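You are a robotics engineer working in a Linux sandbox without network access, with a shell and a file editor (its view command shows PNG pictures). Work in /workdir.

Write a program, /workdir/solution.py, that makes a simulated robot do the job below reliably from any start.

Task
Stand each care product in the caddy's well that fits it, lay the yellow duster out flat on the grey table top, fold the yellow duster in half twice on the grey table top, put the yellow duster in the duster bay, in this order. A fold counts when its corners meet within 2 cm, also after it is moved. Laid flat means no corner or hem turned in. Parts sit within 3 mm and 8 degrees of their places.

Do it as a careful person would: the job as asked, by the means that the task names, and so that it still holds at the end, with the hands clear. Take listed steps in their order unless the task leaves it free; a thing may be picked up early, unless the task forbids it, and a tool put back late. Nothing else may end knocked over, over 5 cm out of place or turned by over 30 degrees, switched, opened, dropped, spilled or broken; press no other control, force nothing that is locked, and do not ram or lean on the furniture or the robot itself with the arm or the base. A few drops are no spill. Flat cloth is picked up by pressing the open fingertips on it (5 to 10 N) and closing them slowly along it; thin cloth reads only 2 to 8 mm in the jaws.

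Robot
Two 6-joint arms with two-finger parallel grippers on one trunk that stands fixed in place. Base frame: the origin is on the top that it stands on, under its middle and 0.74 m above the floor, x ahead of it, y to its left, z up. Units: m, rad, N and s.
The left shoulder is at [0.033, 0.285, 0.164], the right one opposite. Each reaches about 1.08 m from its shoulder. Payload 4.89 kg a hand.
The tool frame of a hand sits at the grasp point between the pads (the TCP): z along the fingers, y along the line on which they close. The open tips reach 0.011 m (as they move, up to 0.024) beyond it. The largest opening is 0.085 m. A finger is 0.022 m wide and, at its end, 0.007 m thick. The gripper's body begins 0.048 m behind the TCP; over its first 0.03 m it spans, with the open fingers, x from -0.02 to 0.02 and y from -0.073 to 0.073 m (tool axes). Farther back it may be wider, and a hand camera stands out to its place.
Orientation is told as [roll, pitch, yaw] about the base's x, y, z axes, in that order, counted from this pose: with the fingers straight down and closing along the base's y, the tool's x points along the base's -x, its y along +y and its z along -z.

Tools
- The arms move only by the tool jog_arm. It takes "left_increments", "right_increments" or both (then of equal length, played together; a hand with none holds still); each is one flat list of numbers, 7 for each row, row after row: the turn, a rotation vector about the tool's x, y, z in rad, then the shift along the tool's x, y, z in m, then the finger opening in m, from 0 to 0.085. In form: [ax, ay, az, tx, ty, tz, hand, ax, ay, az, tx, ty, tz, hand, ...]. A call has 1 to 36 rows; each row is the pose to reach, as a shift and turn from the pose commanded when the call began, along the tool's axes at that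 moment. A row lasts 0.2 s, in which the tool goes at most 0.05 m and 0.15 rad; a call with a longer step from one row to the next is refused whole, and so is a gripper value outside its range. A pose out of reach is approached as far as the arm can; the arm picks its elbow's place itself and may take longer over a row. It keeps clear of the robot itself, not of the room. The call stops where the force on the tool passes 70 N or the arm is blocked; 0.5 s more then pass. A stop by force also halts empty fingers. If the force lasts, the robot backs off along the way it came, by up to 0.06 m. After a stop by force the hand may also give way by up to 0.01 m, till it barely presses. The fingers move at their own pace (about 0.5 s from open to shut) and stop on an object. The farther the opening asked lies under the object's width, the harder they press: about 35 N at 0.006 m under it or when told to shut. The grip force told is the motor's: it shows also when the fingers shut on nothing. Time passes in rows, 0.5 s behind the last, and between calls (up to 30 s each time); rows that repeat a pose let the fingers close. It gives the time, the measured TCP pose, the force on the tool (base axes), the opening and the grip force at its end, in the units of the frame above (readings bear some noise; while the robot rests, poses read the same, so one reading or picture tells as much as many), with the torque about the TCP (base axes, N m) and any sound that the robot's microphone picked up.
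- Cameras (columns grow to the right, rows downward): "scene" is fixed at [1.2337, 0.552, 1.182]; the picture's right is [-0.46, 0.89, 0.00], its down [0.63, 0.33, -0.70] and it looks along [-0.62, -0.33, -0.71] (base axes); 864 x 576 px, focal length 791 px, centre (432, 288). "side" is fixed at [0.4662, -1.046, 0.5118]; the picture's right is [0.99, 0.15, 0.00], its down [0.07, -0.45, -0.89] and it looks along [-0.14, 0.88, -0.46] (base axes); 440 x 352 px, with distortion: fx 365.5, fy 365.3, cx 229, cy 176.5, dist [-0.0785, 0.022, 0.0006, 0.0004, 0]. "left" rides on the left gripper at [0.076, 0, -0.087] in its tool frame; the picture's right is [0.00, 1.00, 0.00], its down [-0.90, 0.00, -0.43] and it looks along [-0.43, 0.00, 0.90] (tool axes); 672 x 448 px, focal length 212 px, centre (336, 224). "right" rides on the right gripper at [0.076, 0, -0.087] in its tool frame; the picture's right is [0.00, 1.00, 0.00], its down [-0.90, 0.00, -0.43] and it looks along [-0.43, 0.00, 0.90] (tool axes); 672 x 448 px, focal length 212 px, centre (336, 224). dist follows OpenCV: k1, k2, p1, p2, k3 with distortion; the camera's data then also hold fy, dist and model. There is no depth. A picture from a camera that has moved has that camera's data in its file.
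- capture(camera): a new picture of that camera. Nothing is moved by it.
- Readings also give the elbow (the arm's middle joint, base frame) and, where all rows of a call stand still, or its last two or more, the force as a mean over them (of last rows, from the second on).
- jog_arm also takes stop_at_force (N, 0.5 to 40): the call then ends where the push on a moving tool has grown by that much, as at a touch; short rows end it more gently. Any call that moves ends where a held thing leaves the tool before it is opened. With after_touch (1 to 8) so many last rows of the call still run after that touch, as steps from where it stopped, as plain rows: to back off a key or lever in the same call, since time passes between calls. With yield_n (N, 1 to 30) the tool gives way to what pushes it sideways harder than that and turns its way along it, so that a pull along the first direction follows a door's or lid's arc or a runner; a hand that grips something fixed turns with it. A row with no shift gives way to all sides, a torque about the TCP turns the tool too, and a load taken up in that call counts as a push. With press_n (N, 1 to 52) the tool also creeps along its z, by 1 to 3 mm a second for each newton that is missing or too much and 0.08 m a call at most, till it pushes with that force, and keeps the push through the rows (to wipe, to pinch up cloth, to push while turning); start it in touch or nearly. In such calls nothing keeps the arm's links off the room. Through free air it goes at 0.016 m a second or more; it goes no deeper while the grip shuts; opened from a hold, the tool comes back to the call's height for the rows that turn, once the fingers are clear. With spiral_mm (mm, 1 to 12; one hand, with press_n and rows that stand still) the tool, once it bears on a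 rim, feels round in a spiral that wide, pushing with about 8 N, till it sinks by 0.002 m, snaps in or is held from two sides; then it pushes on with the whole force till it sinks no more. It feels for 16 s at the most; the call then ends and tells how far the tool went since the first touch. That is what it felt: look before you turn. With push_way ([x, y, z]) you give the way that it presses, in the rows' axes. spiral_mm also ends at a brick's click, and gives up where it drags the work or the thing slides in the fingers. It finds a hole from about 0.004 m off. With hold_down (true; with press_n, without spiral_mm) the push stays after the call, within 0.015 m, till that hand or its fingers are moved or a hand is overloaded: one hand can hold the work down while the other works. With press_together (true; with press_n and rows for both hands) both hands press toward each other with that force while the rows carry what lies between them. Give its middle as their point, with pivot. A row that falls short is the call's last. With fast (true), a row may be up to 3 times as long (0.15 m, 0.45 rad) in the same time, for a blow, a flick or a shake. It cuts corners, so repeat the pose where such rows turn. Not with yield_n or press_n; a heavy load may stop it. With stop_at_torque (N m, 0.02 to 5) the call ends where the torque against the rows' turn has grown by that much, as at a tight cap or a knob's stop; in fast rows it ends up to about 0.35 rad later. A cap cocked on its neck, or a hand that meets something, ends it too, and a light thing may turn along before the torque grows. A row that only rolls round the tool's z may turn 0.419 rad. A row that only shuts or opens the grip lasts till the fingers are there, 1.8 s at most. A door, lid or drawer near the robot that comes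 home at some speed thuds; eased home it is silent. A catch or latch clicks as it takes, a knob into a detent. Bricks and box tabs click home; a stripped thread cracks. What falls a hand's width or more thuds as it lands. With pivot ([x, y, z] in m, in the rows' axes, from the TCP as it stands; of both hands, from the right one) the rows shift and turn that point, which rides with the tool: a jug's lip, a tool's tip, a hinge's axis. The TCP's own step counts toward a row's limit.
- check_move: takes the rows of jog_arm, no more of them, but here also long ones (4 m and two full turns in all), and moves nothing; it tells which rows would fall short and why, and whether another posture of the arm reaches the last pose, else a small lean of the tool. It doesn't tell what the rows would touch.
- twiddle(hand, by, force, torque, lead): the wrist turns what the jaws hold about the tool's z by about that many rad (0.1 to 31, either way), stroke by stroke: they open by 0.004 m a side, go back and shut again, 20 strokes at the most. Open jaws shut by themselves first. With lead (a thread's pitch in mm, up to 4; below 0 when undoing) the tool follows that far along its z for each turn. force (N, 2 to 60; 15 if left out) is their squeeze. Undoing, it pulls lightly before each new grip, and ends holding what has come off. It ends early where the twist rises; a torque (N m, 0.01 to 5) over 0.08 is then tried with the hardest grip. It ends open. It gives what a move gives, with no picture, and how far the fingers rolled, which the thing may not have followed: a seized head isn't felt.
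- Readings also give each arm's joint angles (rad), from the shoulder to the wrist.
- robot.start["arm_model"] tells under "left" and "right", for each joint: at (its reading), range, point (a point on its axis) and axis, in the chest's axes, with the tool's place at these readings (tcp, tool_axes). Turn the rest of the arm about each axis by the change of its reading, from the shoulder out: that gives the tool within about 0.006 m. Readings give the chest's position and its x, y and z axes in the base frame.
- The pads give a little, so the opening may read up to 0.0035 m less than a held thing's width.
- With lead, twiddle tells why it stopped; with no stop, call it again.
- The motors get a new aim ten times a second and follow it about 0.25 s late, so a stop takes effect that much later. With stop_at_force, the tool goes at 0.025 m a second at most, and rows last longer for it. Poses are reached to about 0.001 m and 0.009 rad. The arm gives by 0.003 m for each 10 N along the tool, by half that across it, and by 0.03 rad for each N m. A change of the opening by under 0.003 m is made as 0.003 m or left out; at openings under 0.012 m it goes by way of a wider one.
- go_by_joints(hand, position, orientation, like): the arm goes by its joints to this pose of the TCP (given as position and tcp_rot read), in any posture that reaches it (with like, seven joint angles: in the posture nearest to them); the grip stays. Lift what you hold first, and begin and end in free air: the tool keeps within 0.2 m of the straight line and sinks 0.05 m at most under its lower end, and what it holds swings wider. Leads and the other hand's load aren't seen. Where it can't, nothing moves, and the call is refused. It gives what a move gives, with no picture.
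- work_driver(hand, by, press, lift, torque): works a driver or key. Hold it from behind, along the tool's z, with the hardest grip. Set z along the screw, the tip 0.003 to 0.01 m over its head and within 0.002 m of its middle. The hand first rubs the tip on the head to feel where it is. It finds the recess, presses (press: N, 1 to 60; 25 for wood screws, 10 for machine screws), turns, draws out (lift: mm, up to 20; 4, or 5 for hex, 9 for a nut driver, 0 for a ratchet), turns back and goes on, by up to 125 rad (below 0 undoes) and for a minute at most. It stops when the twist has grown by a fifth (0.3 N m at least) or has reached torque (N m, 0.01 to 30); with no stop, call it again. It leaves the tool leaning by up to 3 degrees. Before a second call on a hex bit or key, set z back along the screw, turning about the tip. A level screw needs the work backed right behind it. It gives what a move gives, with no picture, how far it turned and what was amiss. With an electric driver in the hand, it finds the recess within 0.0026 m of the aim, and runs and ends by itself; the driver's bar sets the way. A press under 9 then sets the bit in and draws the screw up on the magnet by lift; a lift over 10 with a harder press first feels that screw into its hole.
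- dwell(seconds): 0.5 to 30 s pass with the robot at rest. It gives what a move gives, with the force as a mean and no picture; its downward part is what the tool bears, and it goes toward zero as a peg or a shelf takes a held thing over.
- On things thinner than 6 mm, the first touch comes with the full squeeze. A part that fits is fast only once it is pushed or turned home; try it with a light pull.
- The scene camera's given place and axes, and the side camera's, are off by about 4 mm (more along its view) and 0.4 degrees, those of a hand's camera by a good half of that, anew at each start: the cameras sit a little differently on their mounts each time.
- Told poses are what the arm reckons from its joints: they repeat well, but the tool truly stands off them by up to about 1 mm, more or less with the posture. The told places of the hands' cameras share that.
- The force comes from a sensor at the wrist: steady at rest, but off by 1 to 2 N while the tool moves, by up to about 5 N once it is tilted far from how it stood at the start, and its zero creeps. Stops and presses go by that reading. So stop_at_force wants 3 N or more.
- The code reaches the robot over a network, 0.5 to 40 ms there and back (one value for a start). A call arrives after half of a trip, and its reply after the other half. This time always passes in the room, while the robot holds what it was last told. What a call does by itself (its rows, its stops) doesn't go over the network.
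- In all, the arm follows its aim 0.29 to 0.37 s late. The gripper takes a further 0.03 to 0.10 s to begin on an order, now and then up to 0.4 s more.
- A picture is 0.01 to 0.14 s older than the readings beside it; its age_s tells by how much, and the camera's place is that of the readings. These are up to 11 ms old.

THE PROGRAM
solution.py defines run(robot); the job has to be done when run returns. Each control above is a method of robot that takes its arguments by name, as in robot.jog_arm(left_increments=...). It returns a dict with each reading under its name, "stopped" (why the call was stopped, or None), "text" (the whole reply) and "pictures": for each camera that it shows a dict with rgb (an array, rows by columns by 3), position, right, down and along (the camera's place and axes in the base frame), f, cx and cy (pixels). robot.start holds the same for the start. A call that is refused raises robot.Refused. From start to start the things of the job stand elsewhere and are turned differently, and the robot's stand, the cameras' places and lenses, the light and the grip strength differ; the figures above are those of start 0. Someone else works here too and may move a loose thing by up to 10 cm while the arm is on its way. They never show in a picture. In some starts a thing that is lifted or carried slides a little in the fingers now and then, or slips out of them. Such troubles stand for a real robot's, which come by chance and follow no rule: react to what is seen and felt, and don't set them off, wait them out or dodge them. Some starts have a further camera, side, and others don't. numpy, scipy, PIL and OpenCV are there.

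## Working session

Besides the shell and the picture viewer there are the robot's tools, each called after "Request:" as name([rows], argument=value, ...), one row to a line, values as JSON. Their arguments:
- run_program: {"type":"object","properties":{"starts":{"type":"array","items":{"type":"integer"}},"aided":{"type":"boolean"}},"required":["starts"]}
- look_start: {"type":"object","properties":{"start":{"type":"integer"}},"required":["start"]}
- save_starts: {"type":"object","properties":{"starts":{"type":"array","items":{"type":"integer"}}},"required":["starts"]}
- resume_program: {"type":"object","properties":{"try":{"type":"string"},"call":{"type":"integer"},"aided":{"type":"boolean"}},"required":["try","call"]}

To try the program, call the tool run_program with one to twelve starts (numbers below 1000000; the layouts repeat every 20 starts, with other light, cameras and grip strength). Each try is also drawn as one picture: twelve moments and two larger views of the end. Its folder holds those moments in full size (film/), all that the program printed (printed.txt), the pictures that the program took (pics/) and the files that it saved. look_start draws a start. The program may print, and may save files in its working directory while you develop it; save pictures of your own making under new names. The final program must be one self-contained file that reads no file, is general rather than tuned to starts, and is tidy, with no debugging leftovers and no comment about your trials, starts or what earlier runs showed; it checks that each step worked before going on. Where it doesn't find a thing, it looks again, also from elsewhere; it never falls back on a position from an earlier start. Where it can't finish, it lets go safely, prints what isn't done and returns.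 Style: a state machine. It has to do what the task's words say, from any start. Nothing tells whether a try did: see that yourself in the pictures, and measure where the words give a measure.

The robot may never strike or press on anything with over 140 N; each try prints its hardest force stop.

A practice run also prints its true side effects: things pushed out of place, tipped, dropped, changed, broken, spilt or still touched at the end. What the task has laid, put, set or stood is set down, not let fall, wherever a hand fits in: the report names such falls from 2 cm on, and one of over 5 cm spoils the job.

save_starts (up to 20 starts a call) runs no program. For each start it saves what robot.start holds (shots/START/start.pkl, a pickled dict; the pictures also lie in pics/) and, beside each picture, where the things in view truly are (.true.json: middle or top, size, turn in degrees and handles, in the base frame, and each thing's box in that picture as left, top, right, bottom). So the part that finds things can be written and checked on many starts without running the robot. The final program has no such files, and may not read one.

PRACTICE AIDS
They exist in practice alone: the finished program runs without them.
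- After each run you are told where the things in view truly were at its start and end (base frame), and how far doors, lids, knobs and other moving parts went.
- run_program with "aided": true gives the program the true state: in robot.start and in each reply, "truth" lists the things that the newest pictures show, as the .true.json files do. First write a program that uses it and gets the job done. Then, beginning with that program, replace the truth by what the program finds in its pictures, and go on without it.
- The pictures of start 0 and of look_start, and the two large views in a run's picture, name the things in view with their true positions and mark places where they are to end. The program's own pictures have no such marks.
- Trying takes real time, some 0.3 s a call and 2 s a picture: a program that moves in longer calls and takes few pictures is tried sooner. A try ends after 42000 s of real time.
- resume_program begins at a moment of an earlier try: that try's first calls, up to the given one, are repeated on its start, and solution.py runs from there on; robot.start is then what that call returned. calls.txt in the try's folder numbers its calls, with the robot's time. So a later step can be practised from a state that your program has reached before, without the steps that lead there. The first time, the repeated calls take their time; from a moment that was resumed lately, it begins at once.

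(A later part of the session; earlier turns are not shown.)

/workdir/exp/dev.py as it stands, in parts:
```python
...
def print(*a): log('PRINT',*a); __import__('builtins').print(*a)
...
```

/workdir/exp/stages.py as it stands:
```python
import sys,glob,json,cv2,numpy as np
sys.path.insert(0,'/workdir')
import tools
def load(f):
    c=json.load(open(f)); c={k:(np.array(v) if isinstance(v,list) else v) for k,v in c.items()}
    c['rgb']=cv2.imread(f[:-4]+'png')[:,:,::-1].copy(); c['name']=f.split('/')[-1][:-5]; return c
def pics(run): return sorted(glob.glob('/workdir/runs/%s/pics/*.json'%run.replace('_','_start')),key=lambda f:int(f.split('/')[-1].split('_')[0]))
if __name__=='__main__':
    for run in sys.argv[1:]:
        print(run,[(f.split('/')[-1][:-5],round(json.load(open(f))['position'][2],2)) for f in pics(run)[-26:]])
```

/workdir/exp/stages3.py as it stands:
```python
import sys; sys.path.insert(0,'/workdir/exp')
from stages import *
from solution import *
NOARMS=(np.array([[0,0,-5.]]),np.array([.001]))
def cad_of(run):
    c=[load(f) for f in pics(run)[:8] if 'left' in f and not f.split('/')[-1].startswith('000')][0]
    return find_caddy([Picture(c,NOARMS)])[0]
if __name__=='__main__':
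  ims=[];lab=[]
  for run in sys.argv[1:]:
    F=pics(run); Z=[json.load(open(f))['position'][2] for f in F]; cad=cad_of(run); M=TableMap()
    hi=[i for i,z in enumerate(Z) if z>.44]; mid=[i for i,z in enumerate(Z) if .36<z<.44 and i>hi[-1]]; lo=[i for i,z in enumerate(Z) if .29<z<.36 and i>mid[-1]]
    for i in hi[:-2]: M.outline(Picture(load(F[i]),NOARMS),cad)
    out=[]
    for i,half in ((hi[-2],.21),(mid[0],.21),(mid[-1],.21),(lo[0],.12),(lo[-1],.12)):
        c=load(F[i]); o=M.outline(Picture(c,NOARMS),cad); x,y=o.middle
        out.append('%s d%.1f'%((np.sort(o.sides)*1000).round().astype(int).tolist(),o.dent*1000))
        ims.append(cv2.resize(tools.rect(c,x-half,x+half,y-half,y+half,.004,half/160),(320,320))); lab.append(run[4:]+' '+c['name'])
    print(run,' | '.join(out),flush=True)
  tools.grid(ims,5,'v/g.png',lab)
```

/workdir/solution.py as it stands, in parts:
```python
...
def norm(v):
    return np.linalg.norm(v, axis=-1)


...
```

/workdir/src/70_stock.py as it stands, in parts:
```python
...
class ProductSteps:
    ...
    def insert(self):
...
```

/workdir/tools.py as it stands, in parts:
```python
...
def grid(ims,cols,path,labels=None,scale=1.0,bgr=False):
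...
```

```bash
cd /workdir && cmp solution.py old/solution_088.py && cat > exp/res088.py <<'E'
import numpy as np
C={1032:[[0.516, 0.349, 0.014], [0.512, 0.346, 0.015], [0.518, 0.35, 0.016], [0.515, 0.351, 0.012]],
1033:[[0.525, 0.259, 0.007], [0.524, 0.257, 0.007], [0.514, 0.249, 0.015], [0.51, 0.266, 0.014]],
1034:[[0.524, 0.354, 0.014], [0.524, 0.362, 0.009], [0.526, 0.357, 0.007], [0.524, 0.36, 0.015]],
1035:[[0.529, 0.258, 0.009], [0.524, 0.26, 0.01], [0.528, 0.26, 0.013], [0.527, 0.261, 0.007]],
1036:[[0.524, 0.352, 0.007], [0.524, 0.351, 0.009], [0.518, 0.345, 0.011], [0.517, 0.35, 0.022]],
1037:[[0.527, 0.254, 0.008], [0.526, 0.253, 0.01], [0.53, 0.257, 0.011], [0.528, 0.257, 0.007]],
1038:[[0.523, 0.358, 0.012], [0.521, 0.347, 0.007], [0.523, 0.346, 0.009], [0.515, 0.344, 0.012]],
1039:[[0.536, 0.266, 0.016], [0.528, 0.255, 0.007], [0.529, 0.255, 0.009], [0.531, 0.253, 0.015]],
1040:[[0.52, 0.312, 0.025], [0.511, 0.32, 0.016], [0.524, 0.31, 0.007], [0.519, 0.315, 0.025]],
1041:[[0.527, 0.212, 0.007], [0.53, 0.209, 0.009], [0.526, 0.202, 0.009], [0.525, 0.211, 0.012]],
1042:[[0.518, 0.255, 0.007], [0.519, 0.254, 0.009], [0.515, 0.251, 0.009], [0.517, 0.26, 0.012]],
1043:[[0.516, 0.258, 0.016], [0.516, 0.256, 0.009], [0.519, 0.253, 0.011], [0.512, 0.252, 0.011]]}
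np.set_printoptions(precision=1,suppress=True)
for k,c in C.items():
    c=np.array(c); D=np.linalg.norm(c[:,None]-c,axis=-1)*1000; print(k,round(D.max(),1),'01 12 23 30 | 02 13',np.array([D[0,1],D[1,2],D[2,3],D[3,0],D[0,2],D[1,3]]))
E
python exp/res088.py; sed -n 1,135p src/70_stock.py; grep -n "Kind(" -A1 src/20_things.py | head -30; grep -n "def grip" -A22 src/30_motion.py
```

```text
1032 7.3 01 12 23 30 | 02 13 [5.1 7.3 5.1 3.  3.  6.6]
1033 18.1 01 12 23 30 | 02 13 [ 2.2 15.1 17.5 18.  16.9 18.1]
1034 9.4 01 12 23 30 | 02 13 [9.4 5.7 8.8 6.1 7.9 6.3]
1035 6.2 01 12 23 30 | 02 13 [5.5 5.  6.2 4.1 4.6 4.4]
1036 16.7 01 12 23 30 | 02 13 [ 2.2  8.7 12.1 16.7 10.  14.8]
1037 5.7 01 12 23 30 | 02 13 [2.4 5.7 4.5 3.3 5.2 5.4]
1038 16.1 01 12 23 30 | 02 13 [12.2  3.   8.8 16.1 12.4  8.4]
1039 16.3 01 12 23 30 | 02 13 [16.3  2.2  6.6 14.  14.8  8.8]
1040 19.3 01 12 23 30 | 02 13 [15.  18.7 19.3  3.2 18.5 13. ]
1041 10.2 01 12 23 30 | 02 13 [ 4.7  8.1  9.5  5.5 10.2  6.2]
1042 9.7 01 12 23 30 | 02 13 [2.4 5.  9.7 7.1 5.4 7. ]
1043 8.8 01 12 23 30 | 02 13 [7.3 4.7 7.1 8.8 7.7 6. ]
# ---------------------------------------------------------------- the steps for the products

CADDY_VIEWS = make_pose([[0.48, 0.33, 0.30], [0.42, 0.45, 0.40], [0.42, 0.20, 0.40]], 0.0, 0.15)
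TABLE_VIEWS = make_pose([[0.52, -0.28, 0.26], [0.36, -0.28, 0.26], [0.42, -0.10, 0.26]], (0, 0, 0.3), (0.1, 0.45, 0.3))
SEARCH_POINTS = ((0.42, -0.15), (0.24, -0.42), (0.22, -0.15), (0.42, -0.42), (0.42, 0.15), (0.2, 0.12),
                 (0.42, 0.42), (0.24, 0.45), (0.08, -0.14), (0.08, 0.16), (0.16, -0.56))
ODD_RESTS = ((math.pi / 2, 0.012), (1.15, 0), (0.75, 0), (0.35, 0), (math.pi / 2, 0.028))
SQUEEZE, LIFT = 0.005, 0.08
WELL_DEPTH = BLOCK_TOP - WELL_FLOOR


class ProductSteps:
    """The states that bring the products into their wells."""

    def __init__(self, hands, scene):
        self.hands, self.scene = hands, scene
        self.transfer = self.grip = self.rake = None
        self.tries = Counter()

    def survey(self):
        hands, scene = self.hands, self.scene
        hands.parked["right"] = PARKING["right"][-1]
        for view in CADDY_VIEWS:
            hands.arrange({"left": view, "right": TABLE_VIEWS[0]}, [], lowest=0.16)
            caddy, met = find_caddy([scene.see("left")])
            if met > 0.45:
                break
        else:
            raise Trouble("the caddy was not found")
        scene.caddy, pictures = caddy, [scene.see("right")]
        scene.calibrate("left")
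        for view in TABLE_VIEWS[1:]:
            hands.arrange({"right": view}, scene.things())
            pictures.append(scene.see("right"))
        scene.calibrate("right")
        for picture in pictures:
            picture.remount(scene.mounts["right"])
        scene.table = find_table(pictures)
        scene.find(pictures)
        return State.SEARCH

    def search(self):
        """Look for the missing products: where they were last seen, then all over the table, then from other sides."""
        scene, pictures = self.scene, []
        lost = [kind for kind in scene.missing if kind in scene.last_seen][:1]
        views = [(scene.last_seen[kind][:2], side, side == 2 and self.tries[kind, "touched"])
                 for kind in lost for side in range(3)]
        views += [(point, side, side) for side in range(2) for point in SEARCH_POINTS]
        for point, side, thorough in views:
            if not scene.missing:
                break
            try:
                pictures.append(scene.look_at(at_height(point, 0.0), 0.33, side))
            except Trouble:
                continue
            if norm(np.subtract(point, scene.caddy.origin[:2])) < 0.2:
                scene.refit_caddy(pictures[-1])
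            scene.review(pictures[-1])
            scene.find(pictures[-2:])
            scene.find(pictures[-2:], math.pi / 2)
            for tilt, rise in ODD_RESTS if thorough else ():
                scene.find(pictures[-3:], tilt, rise, slack=1.0)
        scene.given_up += scene.missing
        return State.CHOOSE

    def choose(self):
        """Plan the next transfer: into a well if that is possible, else to a free spot."""
        hands, scene = self.hands, self.scene
        if scene.missing:
            return State.SEARCH
        hands.choose_parking(scene.things())
        waiting = [scene.loose[kind] for kind in KINDS if kind in scene.loose and self.tries[kind] < 16]
        waiting.sort(key=lambda product: product.upright)
        if not waiting:
            return State.CHECK_WELLS
        for product in waiting:
            kind, things = product.kind, scene.things(product.kind)
            seat = scene.caddy.seat(kind)
            self.transfer = None
            if product.upright and self.leaves_room(seat, waiting):
                self.transfer = plan_transfer(hands, product, [seat], things)
            if not self.transfer and (self.tries[kind, "moved"] < 3 or not product.upright):
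                self.transfer = plan_transfer(hands, product, scene.free_spots(product), things)
            self.rake = None if self.transfer or product.upright else plan_rake(hands, product, things)
            if self.transfer or self.rake:
                self.tries[kind] += 1
                return State.PICK if self.transfer else State.RAKE_OUT
        if hands.out_of_reach:
            hands.out_of_reach.clear()
            return State.CHOOSE
        return State.CHECK_WELLS

    def leaves_room(self, seat, waiting):
        """Whether the lower products can still be put in their wells once this one is in."""
        caddy = self.scene.caddy
        things = [caddy, seat, *map(caddy.seat, self.scene.seated)]
        lower = [caddy.seat(other.kind) for other in waiting if KINDS.index(other.kind) < KINDS.index(seat.kind)]
        return all(any(best_hold(self.hands, "left", other, lean, PLACE_PLAY, things) for lean in STANDING_LEANS[:3])
                   for other in lower)

    def rake_out(self):
        """Draw a fallen product that no hand can take to the open table, and look for it there."""
        hands, scene, (hand, kind, poses) = self.hands, self.scene, self.rake
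        hands.arrange({hand: moved(poses[0], 0.08 * UP)}, scene.things(), {hand: 0.0})
        scene.forget(kind)
        scene.last_seen[kind] = poses[-1]
        hands.move({hand: poses[0]}, stop_at_force=5)
        hands.move({hand: hands.aim[hand] + poses[-1] - poses[0]}, stop_at_force=12)
        hands.go({hand: backed(hands.aim[hand] + poses[-2] - poses[-1], 0.12)})
        return State.CHOOSE

    def locate(self, product, pictures, rate=rated):
        """Fit the product to be picked to the newest pictures; None if it is not there."""
        scene = self.scene
        score, fitted = rate(pictures, product, scene.products(product.kind), float(not product.upright))
        if score < DOUBTFUL + 0.03:
            scene.forget(product.kind)
            scene.mistaken.append(product)
            return None
        scene.note(fitted)
        return fitted

    def pick(self):
        hands, scene, transfer = self.hands, self.scene, self.transfer
        hand, product, kind = transfer.hand, transfer.product, transfer.product.kind
        opening = roomy_opening(hands, hand, transfer.pick, kind, scene.things(kind))
        hover = moved(transfer.pick, (0, 0, hover_rise(product)))
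        hands.arrange({hand: hover}, scene.things(), {hand: opening})

        earlier = [] if product.upright else list(scene.recent)[-2:]
        picture = scene.see(hand)
        scene.review(picture)
        fitted = self.locate(product, earlier + [picture], rated_fallen if product.tilt > 1 else rated)
        if scene.missing:
            scene.find([picture])
123:    Kind("beeswax tin", 0.038, (0.023, 0.0), 0.0285,
124-         ((0, 26.5, "gold"), (1, 27.7, "gold"), (40.5, 28.1, "gold"), (43, 26.3, "gold"))),
125:    Kind("paint pot", 0.047, (-0.026, 0.077), 0.024,
126-         ((0, 21.2, "sage"), (2.5, 23, "sage"), (51, 23.2, "steel"), (59, 23.3, "steel"))),
127:    Kind("filler stick", 0.047, (0.033, 0.074), 0.0096,
128-         ((0, 7.9, "amber"), (1, 8.9, "amber"), (59, 8.9, "amber"), (60, 7.9, "amber")), square=True),
129:    Kind("scratch pen", 0.060, (-0.038, 0.020), 0.009,
130-         ((0, 7, "blue"), (1.5, 8.2, "blue"), (73, 8.3, "blue"), (75, 7, "blue"))),
131:    Kind("glue bottle", 0.046, (0.031, -0.0738), 0.0155,
132-         ((0, 13.8, "white"), (1.8, 15.1, "white"), (54.5, 15.1, "white"), (63, 7.8, "red"),
--
134:    Kind("oil bottle", 0.064, (-0.029, -0.0798), 0.0195,
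135-         ((0, 17.3, "brown"), (1.5, 18.7, "brown"), (74.5, 18.8, "brown"), (88.4, 12, "black"),
--
137:    Kind("wax brush", 0.068, (-0.037, -0.025), 0.0115,
138-         ((0, 9.6, "beech"), (1, 10.9, "beech"), (59, 11.2, "steel"), (77.5, 11.5, "bristle"),
112:    def grip(self, openings):
113-        return self.play({hand: [self.aim[hand]] for hand in openings}, openings)
114-
115-    def open_to(self, openings):
116-        if any(abs(opening - self.opening[hand]) > 0.002 for hand, opening in openings.items()):
117-            self.grip(openings)
118-
119-    def rise(self, height):
120-        """Draw each hand that is lower straight up to this height."""
121-        for hand in HANDS:
122-            if self.aim[hand][2] < height - 0.005:
123-                self.move({hand: moved(self.aim[hand], z=height)})
124-
125-    def reachable(self, hand, poses):
126-        """Which poses are not like one that this hand has fallen short of."""
127-        fine = np.ones(poses.shape[:-1], bool)
128-        for goal in (goal for tried, goal in self.out_of_reach if tried == hand):
129-            off = poses - goal
130-            fine &= (norm(off[..., :3]) > 0.04) | (np.abs(off[..., 3]) > 0.45) | (norm(off[..., 4:]) > 0.12)
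131-        return fine
132-
133-    def gap(self, hand, poses, opening, things, other=None):
134-        """The room that each pose leaves; below zero it must not be used."""
```

```bash
cd /workdir && sed -n 1,140p runs/088_start1032/calls.txt | tr '\n' ';' | cut -c1-4000; echo; ls runs/088_start1032/pics/*.png | xargs -n1 basename | tr '\n' ' '
```

```text
1 2.0 s jog_arm;2 2.3 s capture;3 2.9 s capture;4 4.8 s jog_arm;5 5.0 s capture;6 8.1 s jog_arm;7 8.4 s capture;8 13.9 s jog_arm;9 14.2 s capture;10 17.4 s jog_arm;11 17.7 s capture;12 19.5 s jog_arm;13 19.8 s capture;14 22.8 s jog_arm;15 23.1 s capture;16 27.8 s jog_arm;17 28.1 s capture;18 38.9 s jog_arm;19 39.2 s capture;20 41.5 s jog_arm;21 41.8 s capture;22 43.1 s jog_arm;23 44.2 s jog_arm;24 48.9 s jog_arm;25 49.2 s capture;26 50.4 s jog_arm;27 50.6 s capture;28 51.6 s jog_arm;29 54.1 s jog_arm;30 55.1 s jog_arm;31 56.3 s jog_arm;32 56.6 s capture;33 58.7 s jog_arm;34 62.0 s jog_arm;35 67.0 s jog_arm;36 67.3 s capture;37 69.0 s jog_arm;38 69.2 s capture;39 70.2 s jog_arm;40 71.2 s jog_arm;41 72.2 s jog_arm;42 75.7 s jog_arm;43 76.0 s capture;44 80.6 s jog_arm;45 80.8 s capture;46 83.2 s jog_arm;47 88.7 s jog_arm;48 89.0 s capture;49 90.7 s jog_arm;50 91.0 s capture;51 92.1 s jog_arm;52 93.1 s jog_arm;53 96.6 s jog_arm;54 96.9 s capture;55 101.5 s jog_arm;56 101.8 s capture;57 104.0 s jog_arm;58 109.6 s jog_arm;59 109.9 s capture;60 111.6 s jog_arm;61 111.9 s capture;62 113.0 s jog_arm;63 114.2 s jog_arm;64 117.7 s jog_arm;65 118.0 s capture;66 122.8 s jog_arm;67 123.0 s capture;68 125.3 s jog_arm;69 127.2 s jog_arm;70 127.5 s capture;71 129.2 s jog_arm;72 129.5 s capture;73 130.6 s jog_arm;74 131.6 s jog_arm;75 135.4 s jog_arm;76 135.7 s capture;77 140.2 s jog_arm;78 140.5 s capture;79 142.8 s jog_arm;80 148.2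 s jog_arm;81 148.5 s capture;82 150.3 s jog_arm;83 150.5 s capture;84 151.7 s jog_arm;85 152.7 s jog_arm;86 156.4 s jog_arm;87 156.7 s capture;88 161.3 s jog_arm;89 161.6 s capture;90 163.8 s jog_arm;91 169.3 s jog_arm;92 169.6 s capture;93 171.3 s jog_arm;94 171.6 s capture;95 173.1 s jog_arm;96 174.1 s jog_arm;97 177.9 s jog_arm;98 178.2 s capture;99 182.8 s jog_arm;100 183.0 s capture;101 185.2 s jog_arm;102 187.1 s jog_arm;103 187.4 s capture;104 189.1 s jog_arm;105 189.4 s capture;106 190.5 s jog_arm;107 191.5 s jog_arm;108 195.0 s jog_arm;109 195.3 s capture;110 199.6 s jog_arm;111 199.9 s capture;112 202.1 s jog_arm;113 207.6 s jog_arm;114 207.8 s capture;115 209.6 s jog_arm;116 209.8 s capture;117 211.1 s jog_arm;118 212.1 s jog_arm;119 215.7 s jog_arm;120 216.0 s capture;121 220.1 s jog_arm;122 220.3 s capture;123 222.4 s jog_arm;124 224.3 s jog_arm;125 224.6 s capture;126 226.3 s jog_arm;127 226.6 s capture;128 227.6 s jog_arm;129 228.7 s jog_arm;130 232.3 s jog_arm;131 232.6 s capture;132 236.6 s jog_arm;133 236.9 s capture;134 238.8 s jog_arm;135 244.3 s jog_arm;136 244.6 s capture;137 246.3 s jog_arm;138 246.6 s capture;139 247.7 s jog_arm;140 248.7 s jog_arm;

000_left.png 000_right.png 000_scene.png 000_side.png 002_left.png 003_right.png 005_left.png 008_left.png 011_left.png 013_right.png 016_right.png 018_right.png 021_right.png 024_left.png 026_left.png 031_left.png 034_left.png 040_left.png 046_right.png 048_right.png 054_right.png 057_right.png 061_right.png 063_right.png 068_right.png 070_right.png 075_right.png 077_right.png 082_right.png 084_right.png 088_right.png 090_right.png 095_right.png 097_right.png 101_right.png 103_right.png 108_right.png 111_right.png 114_right.png 117_right.png 121_right.png 124_right.png 127_right.png 129_right.png 134_right.png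 136_right.png 140_right.png 142_right.png 146_right.png 149_right.png 152_right.png 154_right.png 159_right.png 161_right.png 164_right.png 167_right.png 171_right.png 173_right.png 177_right.png 179_right.png 183_right.png 186_right.png 189_right.png 191_right.png 196_right.png 198_right.png 202_right.png 204_right.png 208_right.png 210_right.png 214_right.png 216_right.png 220_right.png 222_right.png 226_right.png 228_right.png 232_right.png 234_right.png 238_right.png 240_right.png 244_right.png 246_right.png 248_left.png 251_left.png 255_left.png 257_left.png 262_left.png 264_left.png 267_left.png 271_left.png 273_left.png 278_left.png 280_left.png 282_left.png 287_left.png 289_left.png 294_left.png 296_left.png 298_left.png 303_left.png 305_left.png 310_left.png 312_right.png 314_right.png 319_right.png 321_right.png 326_right.png 328_left.png 330_right.png 332_left.png 334_left.png 345_right.png 348_right.png 359_right.png 362_left.png 373_right.png 376_right.png 387_right.png 389_left.png 400_right.png 402_right.png 414_right.png 416_right.png 418_left.png 430_right.png 432_left.png 437_right.png 439_right.png 444_right.png 447_right.png 453_right.png 455_right.png 459_right.png 460_left.png 466_right.png 468_right.png 474_right.png 476_right.png 481_right.png 482_left.png 487_right.png 489_right.png 494_right.png 496_left.png 505_left.png 
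```

```bash
cd /workdir && timeout 280 python exp/stages3.py 088_1032 088_1033 088_1034 088_1035 088_1036 088_1037 && cp v/g.png v/s88a.png && timeout 280 python exp/stages3.py 088_1038 088_1039 088_1040 088_1041 088_1042 088_1043 && cp v/g.png v/s88b.png
python - <<'E'
import sys; sys.path.insert(0,'/workdir/exp')
from stages import *
cs=[load('/workdir/runs/088_start1032/pics/%s.json'%n) for n in ('054_right','057_right','061_right','063_right')]
for c in cs: print(c['name'],c['position'].round(3),c['along'].round(2))
tools.grid([c['rgb'] for c in cs],2,'v/pot88.png',[c['name'] for c in cs])
E
```

```text
088_1032 [319, 320, 324, 325] d4.2 | [158, 162, 324, 330] d4.9 | [158, 164, 325, 330] d5.2 | [161, 164, 166, 168] d3.7 | [159, 164, 167, 169] d7.2
088_1033 [319, 319, 320, 324] d2.5 | [161, 161, 321, 325] d5.0 | [160, 162, 314, 327] d6.5 | [160, 164, 164, 166] d4.7 | [158, 159, 172, 174] d9.6
088_1034 [321, 322, 322, 322] d8.7 | [160, 161, 321, 328] d4.4 | [161, 162, 316, 328] d4.8 | [161, 162, 167, 168] d2.4 | [161, 163, 166, 168] d4.3
088_1035 [320, 320, 323, 325] d6.9 | [158, 163, 324, 329] d2.5 | [159, 163, 329, 329] d4.8 | [164, 164, 164, 168] d5.0 | [163, 163, 166, 166] d6.0
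088_1036 [321, 323, 324, 324] d6.5 | [161, 161, 322, 330] d3.8 | [161, 161, 322, 331] d2.7 | [160, 166, 167, 173] d8.9 | [165, 165, 169, 171] d3.0
088_1037 [321, 322, 322, 322] d4.1 | [160, 161, 324, 325] d4.5 | [161, 161, 324, 326] d6.9 | [161, 162, 164, 165] d2.9 | [161, 164, 165, 166] d5.4
088_1038 [321, 323, 327, 328] d3.1 | [160, 163, 327, 330] d4.2 | [160, 163, 329, 330] d4.5 | [161, 161, 165, 167] d5.0 | [160, 163, 163, 164] d3.9
088_1039 [323, 323, 327, 327] d2.2 | [160, 162, 328, 331] d4.0 | [161, 163, 320, 332] d10.3 | [165, 165, 166, 167] d3.8 | [161, 162, 165, 171] d6.1
088_1040 [322, 322, 324, 326] d6.8 | [160, 161, 326, 331] d3.7 | [162, 162, 322, 330] d4.0 | [162, 163, 163, 167] d2.8 | [163, 163, 165, 168] d4.5
088_1041 [319, 325, 326, 328] d5.0 | [160, 167, 323, 331] d6.5 | [161, 166, 319, 333] d4.6 | [166, 166, 167, 167] d5.1 | [161, 163, 167, 171] d5.6
088_1042 [321, 324, 326, 330] d6.8 | [160, 165, 329, 336] d5.3 | [161, 165, 323, 337] d2.7 | [164, 168, 169, 170] d7.4 | [163, 163, 164, 166] d5.6
088_1043 [321, 321, 325, 326] d7.0 | [159, 163, 324, 331] d5.3 | [161, 163, 321, 333] d4.3 | [164, 165, 168, 169] d3.7 | [166, 166, 167, 168] d6.4
054_right [ 0.092 -0.301  0.326] [ 0.43  0.   -0.9 ]
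057_right [ 0.067 -0.178  0.297] [ 0.35 -0.58 -0.73]
061_right [ 0.148 -0.332  0.216] [ 0.   -0.01 -1.  ]
063_right [ 0.147 -0.331  0.195] [ 0.   -0.01 -1.  ]
```

View /workdir/v/s88a.png

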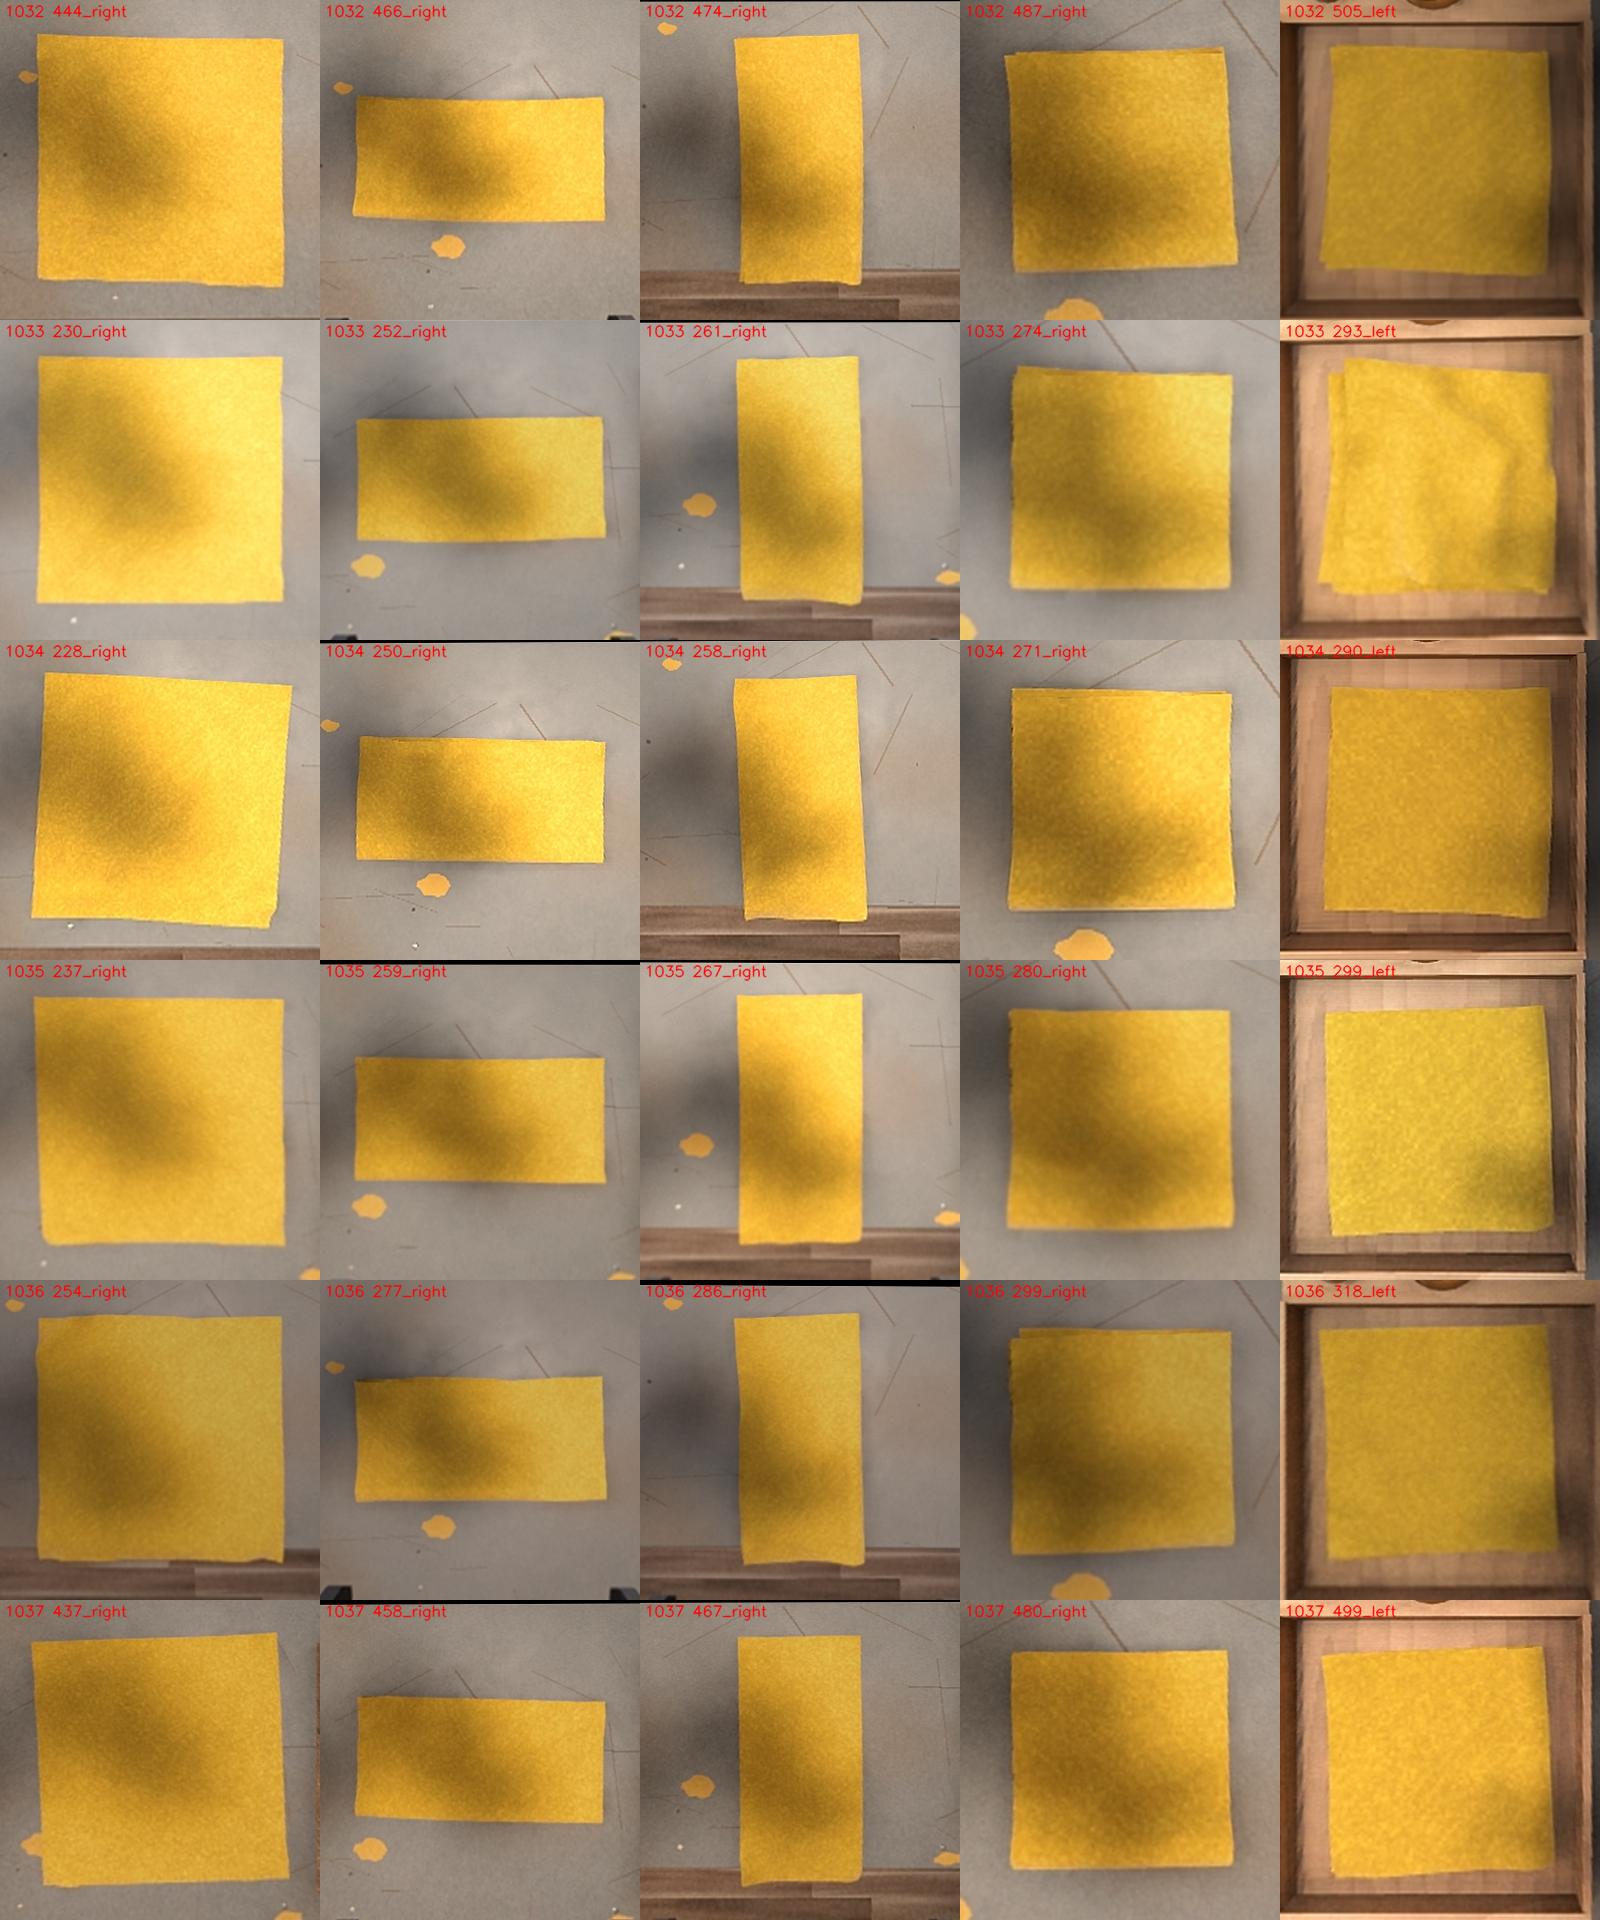

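View /workdir/v/s88b.png

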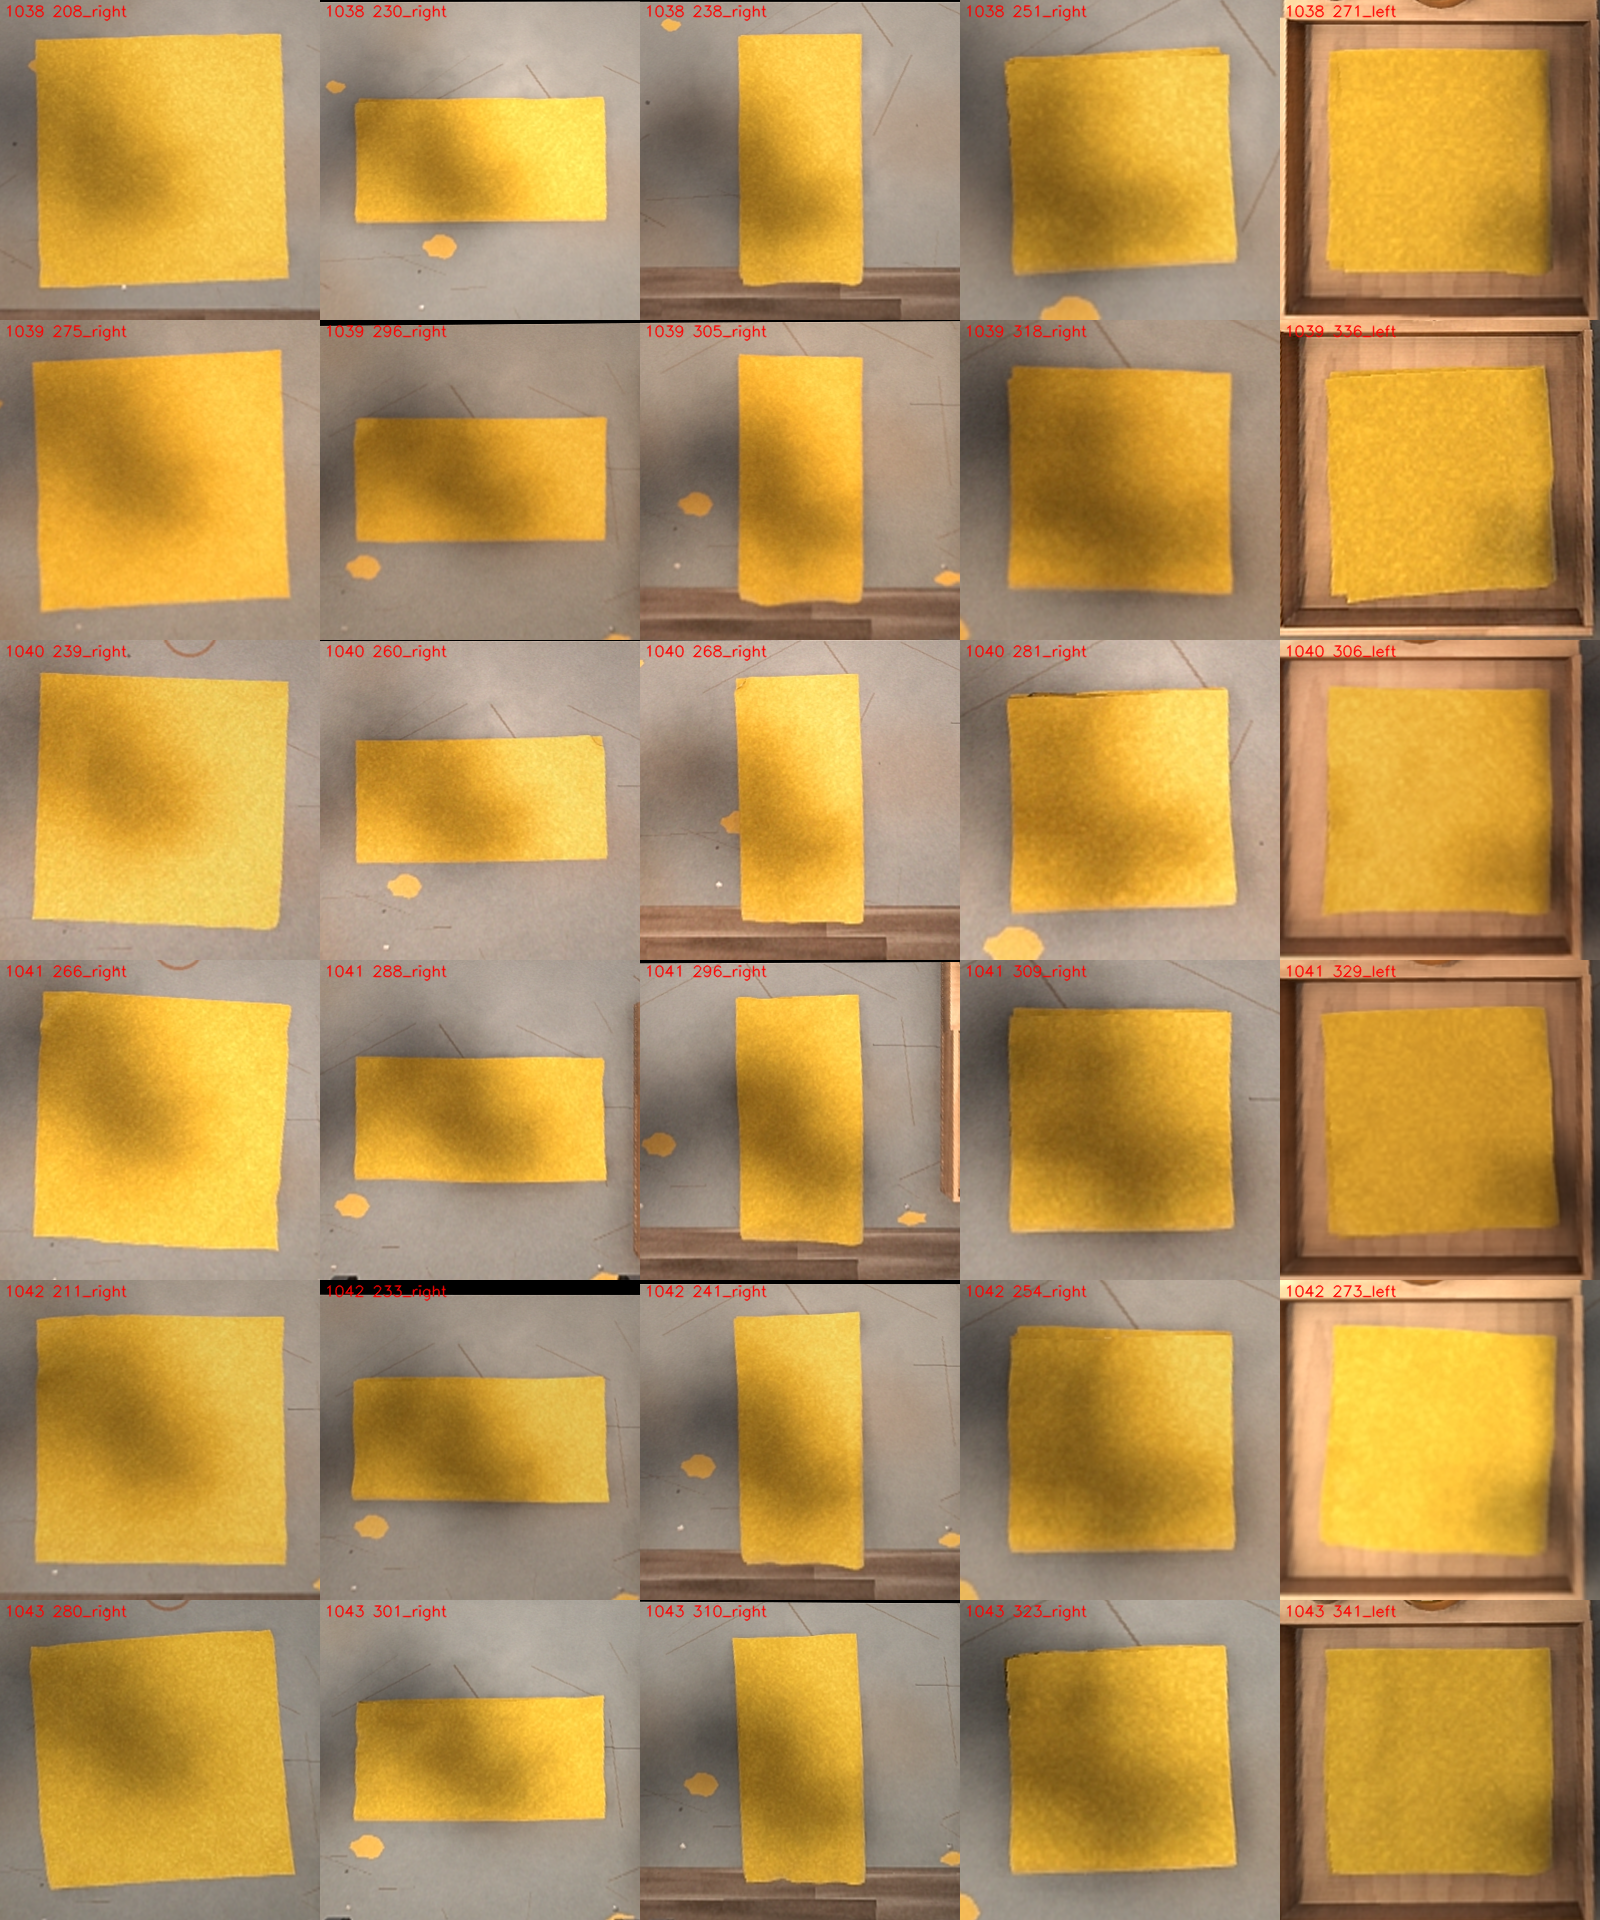

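View /workdir/v/pot88.png

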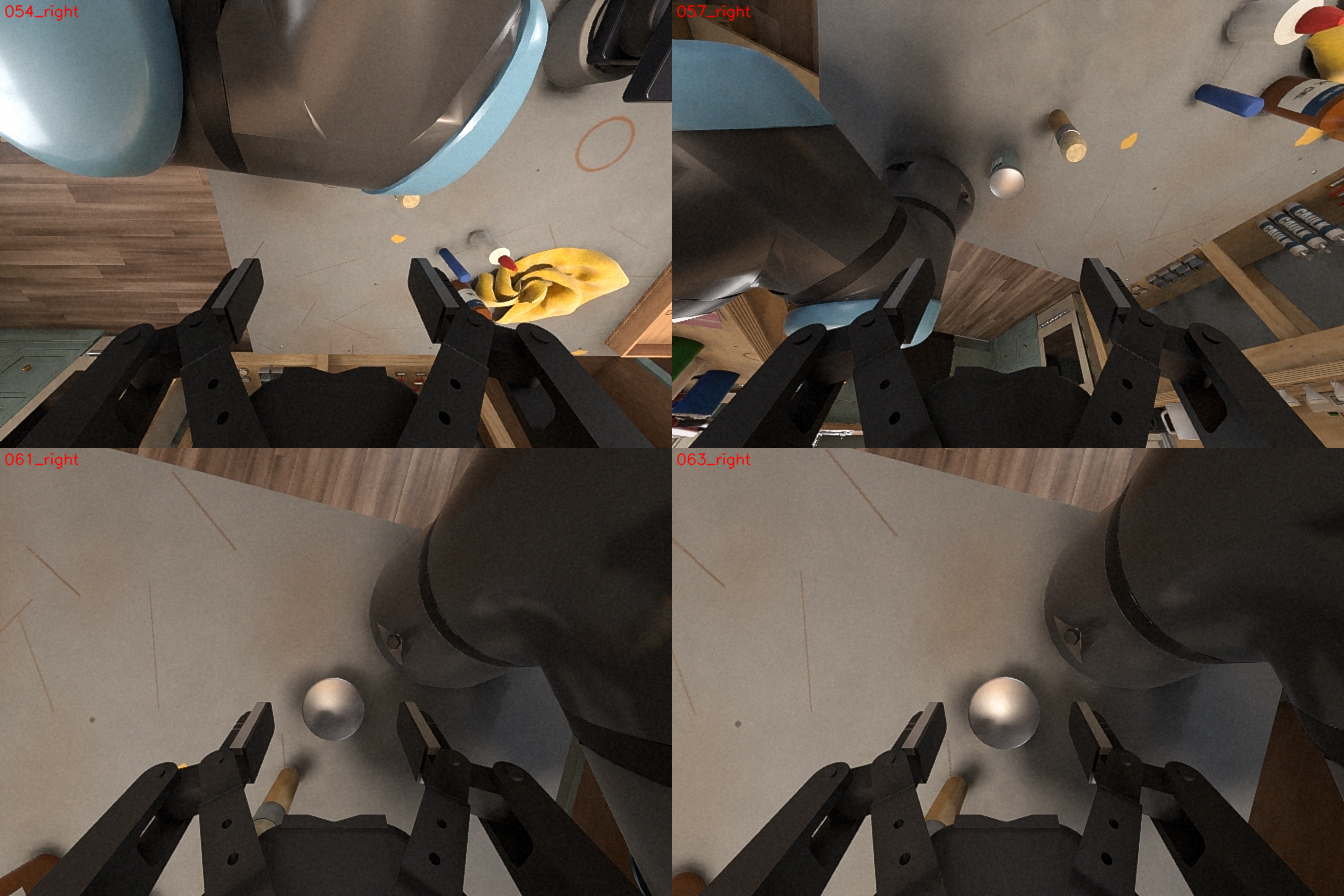

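```bash
cd /workdir && python - <<'E'
import json,glob,numpy as np
for n in ('063','077','090','103','117','129','142'):
    c=json.load(open(f'runs/088_start1032/pics/{n}_right.json')); p,d,a=(np.array(c[k]) for k in ('position','down','along'))
    x,z=-0.90*d-0.43*a,-0.43*d+0.90*a
    print(n,'TCP before closing',(p-0.076*x+0.087*z).round(3),'| planned z 0.047, pot top 0.060')
E
cmp solution.py runs/088_start1043/solution.py && echo "solution.py is the file that was run"
grep -nE "open\(|pickle|truth|imwrite|np\.load|np\.save|TODO" solution.py; grep -n "print(" solution.py; grep -n "#" solution.py | grep -v "# -----"
```

```text
063 TCP before closing [ 0.139 -0.302  0.084] | planned z 0.047, pot top 0.060
077 TCP before closing [ 0.139 -0.302  0.083] | planned z 0.047, pot top 0.060
090 TCP before closing [ 0.139 -0.302  0.084] | planned z 0.047, pot top 0.060
103 TCP before closing [ 0.139 -0.303  0.085] | planned z 0.047, pot top 0.060
117 TCP before closing [ 0.139 -0.302  0.084] | planned z 0.047, pot top 0.060
129 TCP before closing [ 0.139 -0.303  0.085] | planned z 0.047, pot top 0.060
142 TCP before closing [ 0.139 -0.302  0.083] | planned z 0.047, pot top 0.060
solution.py is the file that was run
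451:    def footprint(self, points):
1197:        over_caddy = caddy.footprint(points) < 0.015
1214:        apart = seen & (cv2.dilate(np.uint8(cloth), disc(0.02)) == 0) & (caddy.footprint(MAP) > 0.015)
1782:        places[:, 2] = np.where(on_block, BLOCK_TOP, np.where(self.caddy.footprint(places) < 0, BAY_FLOOR, 0))
2096:        in_well = scene.caddy.footprint(product.origin) < 0
2229:            print("The duster does not lie true, so it is opened again.")
2247:                and outline.area > 1.015 * SIDE ** 2 and self.scene.caddy.footprint(outline.points).min() > 0.005)
2631:            print(f"{state.name.lower()}: {trouble}")
2651:            print(f"finish: {trouble}")
2655:        print("Not done: " + "; ".join(undone) if undone else "Done.")
338:# Middle and spread of log(red / green), log(blue / green) and log(green), with the table's grey as white.
1375:# By the number of folds that the duster has.
2153:SKEW, NOTCH = 0.016, 0.0095  # a stowed duster that is further off a square has shifted layers
```

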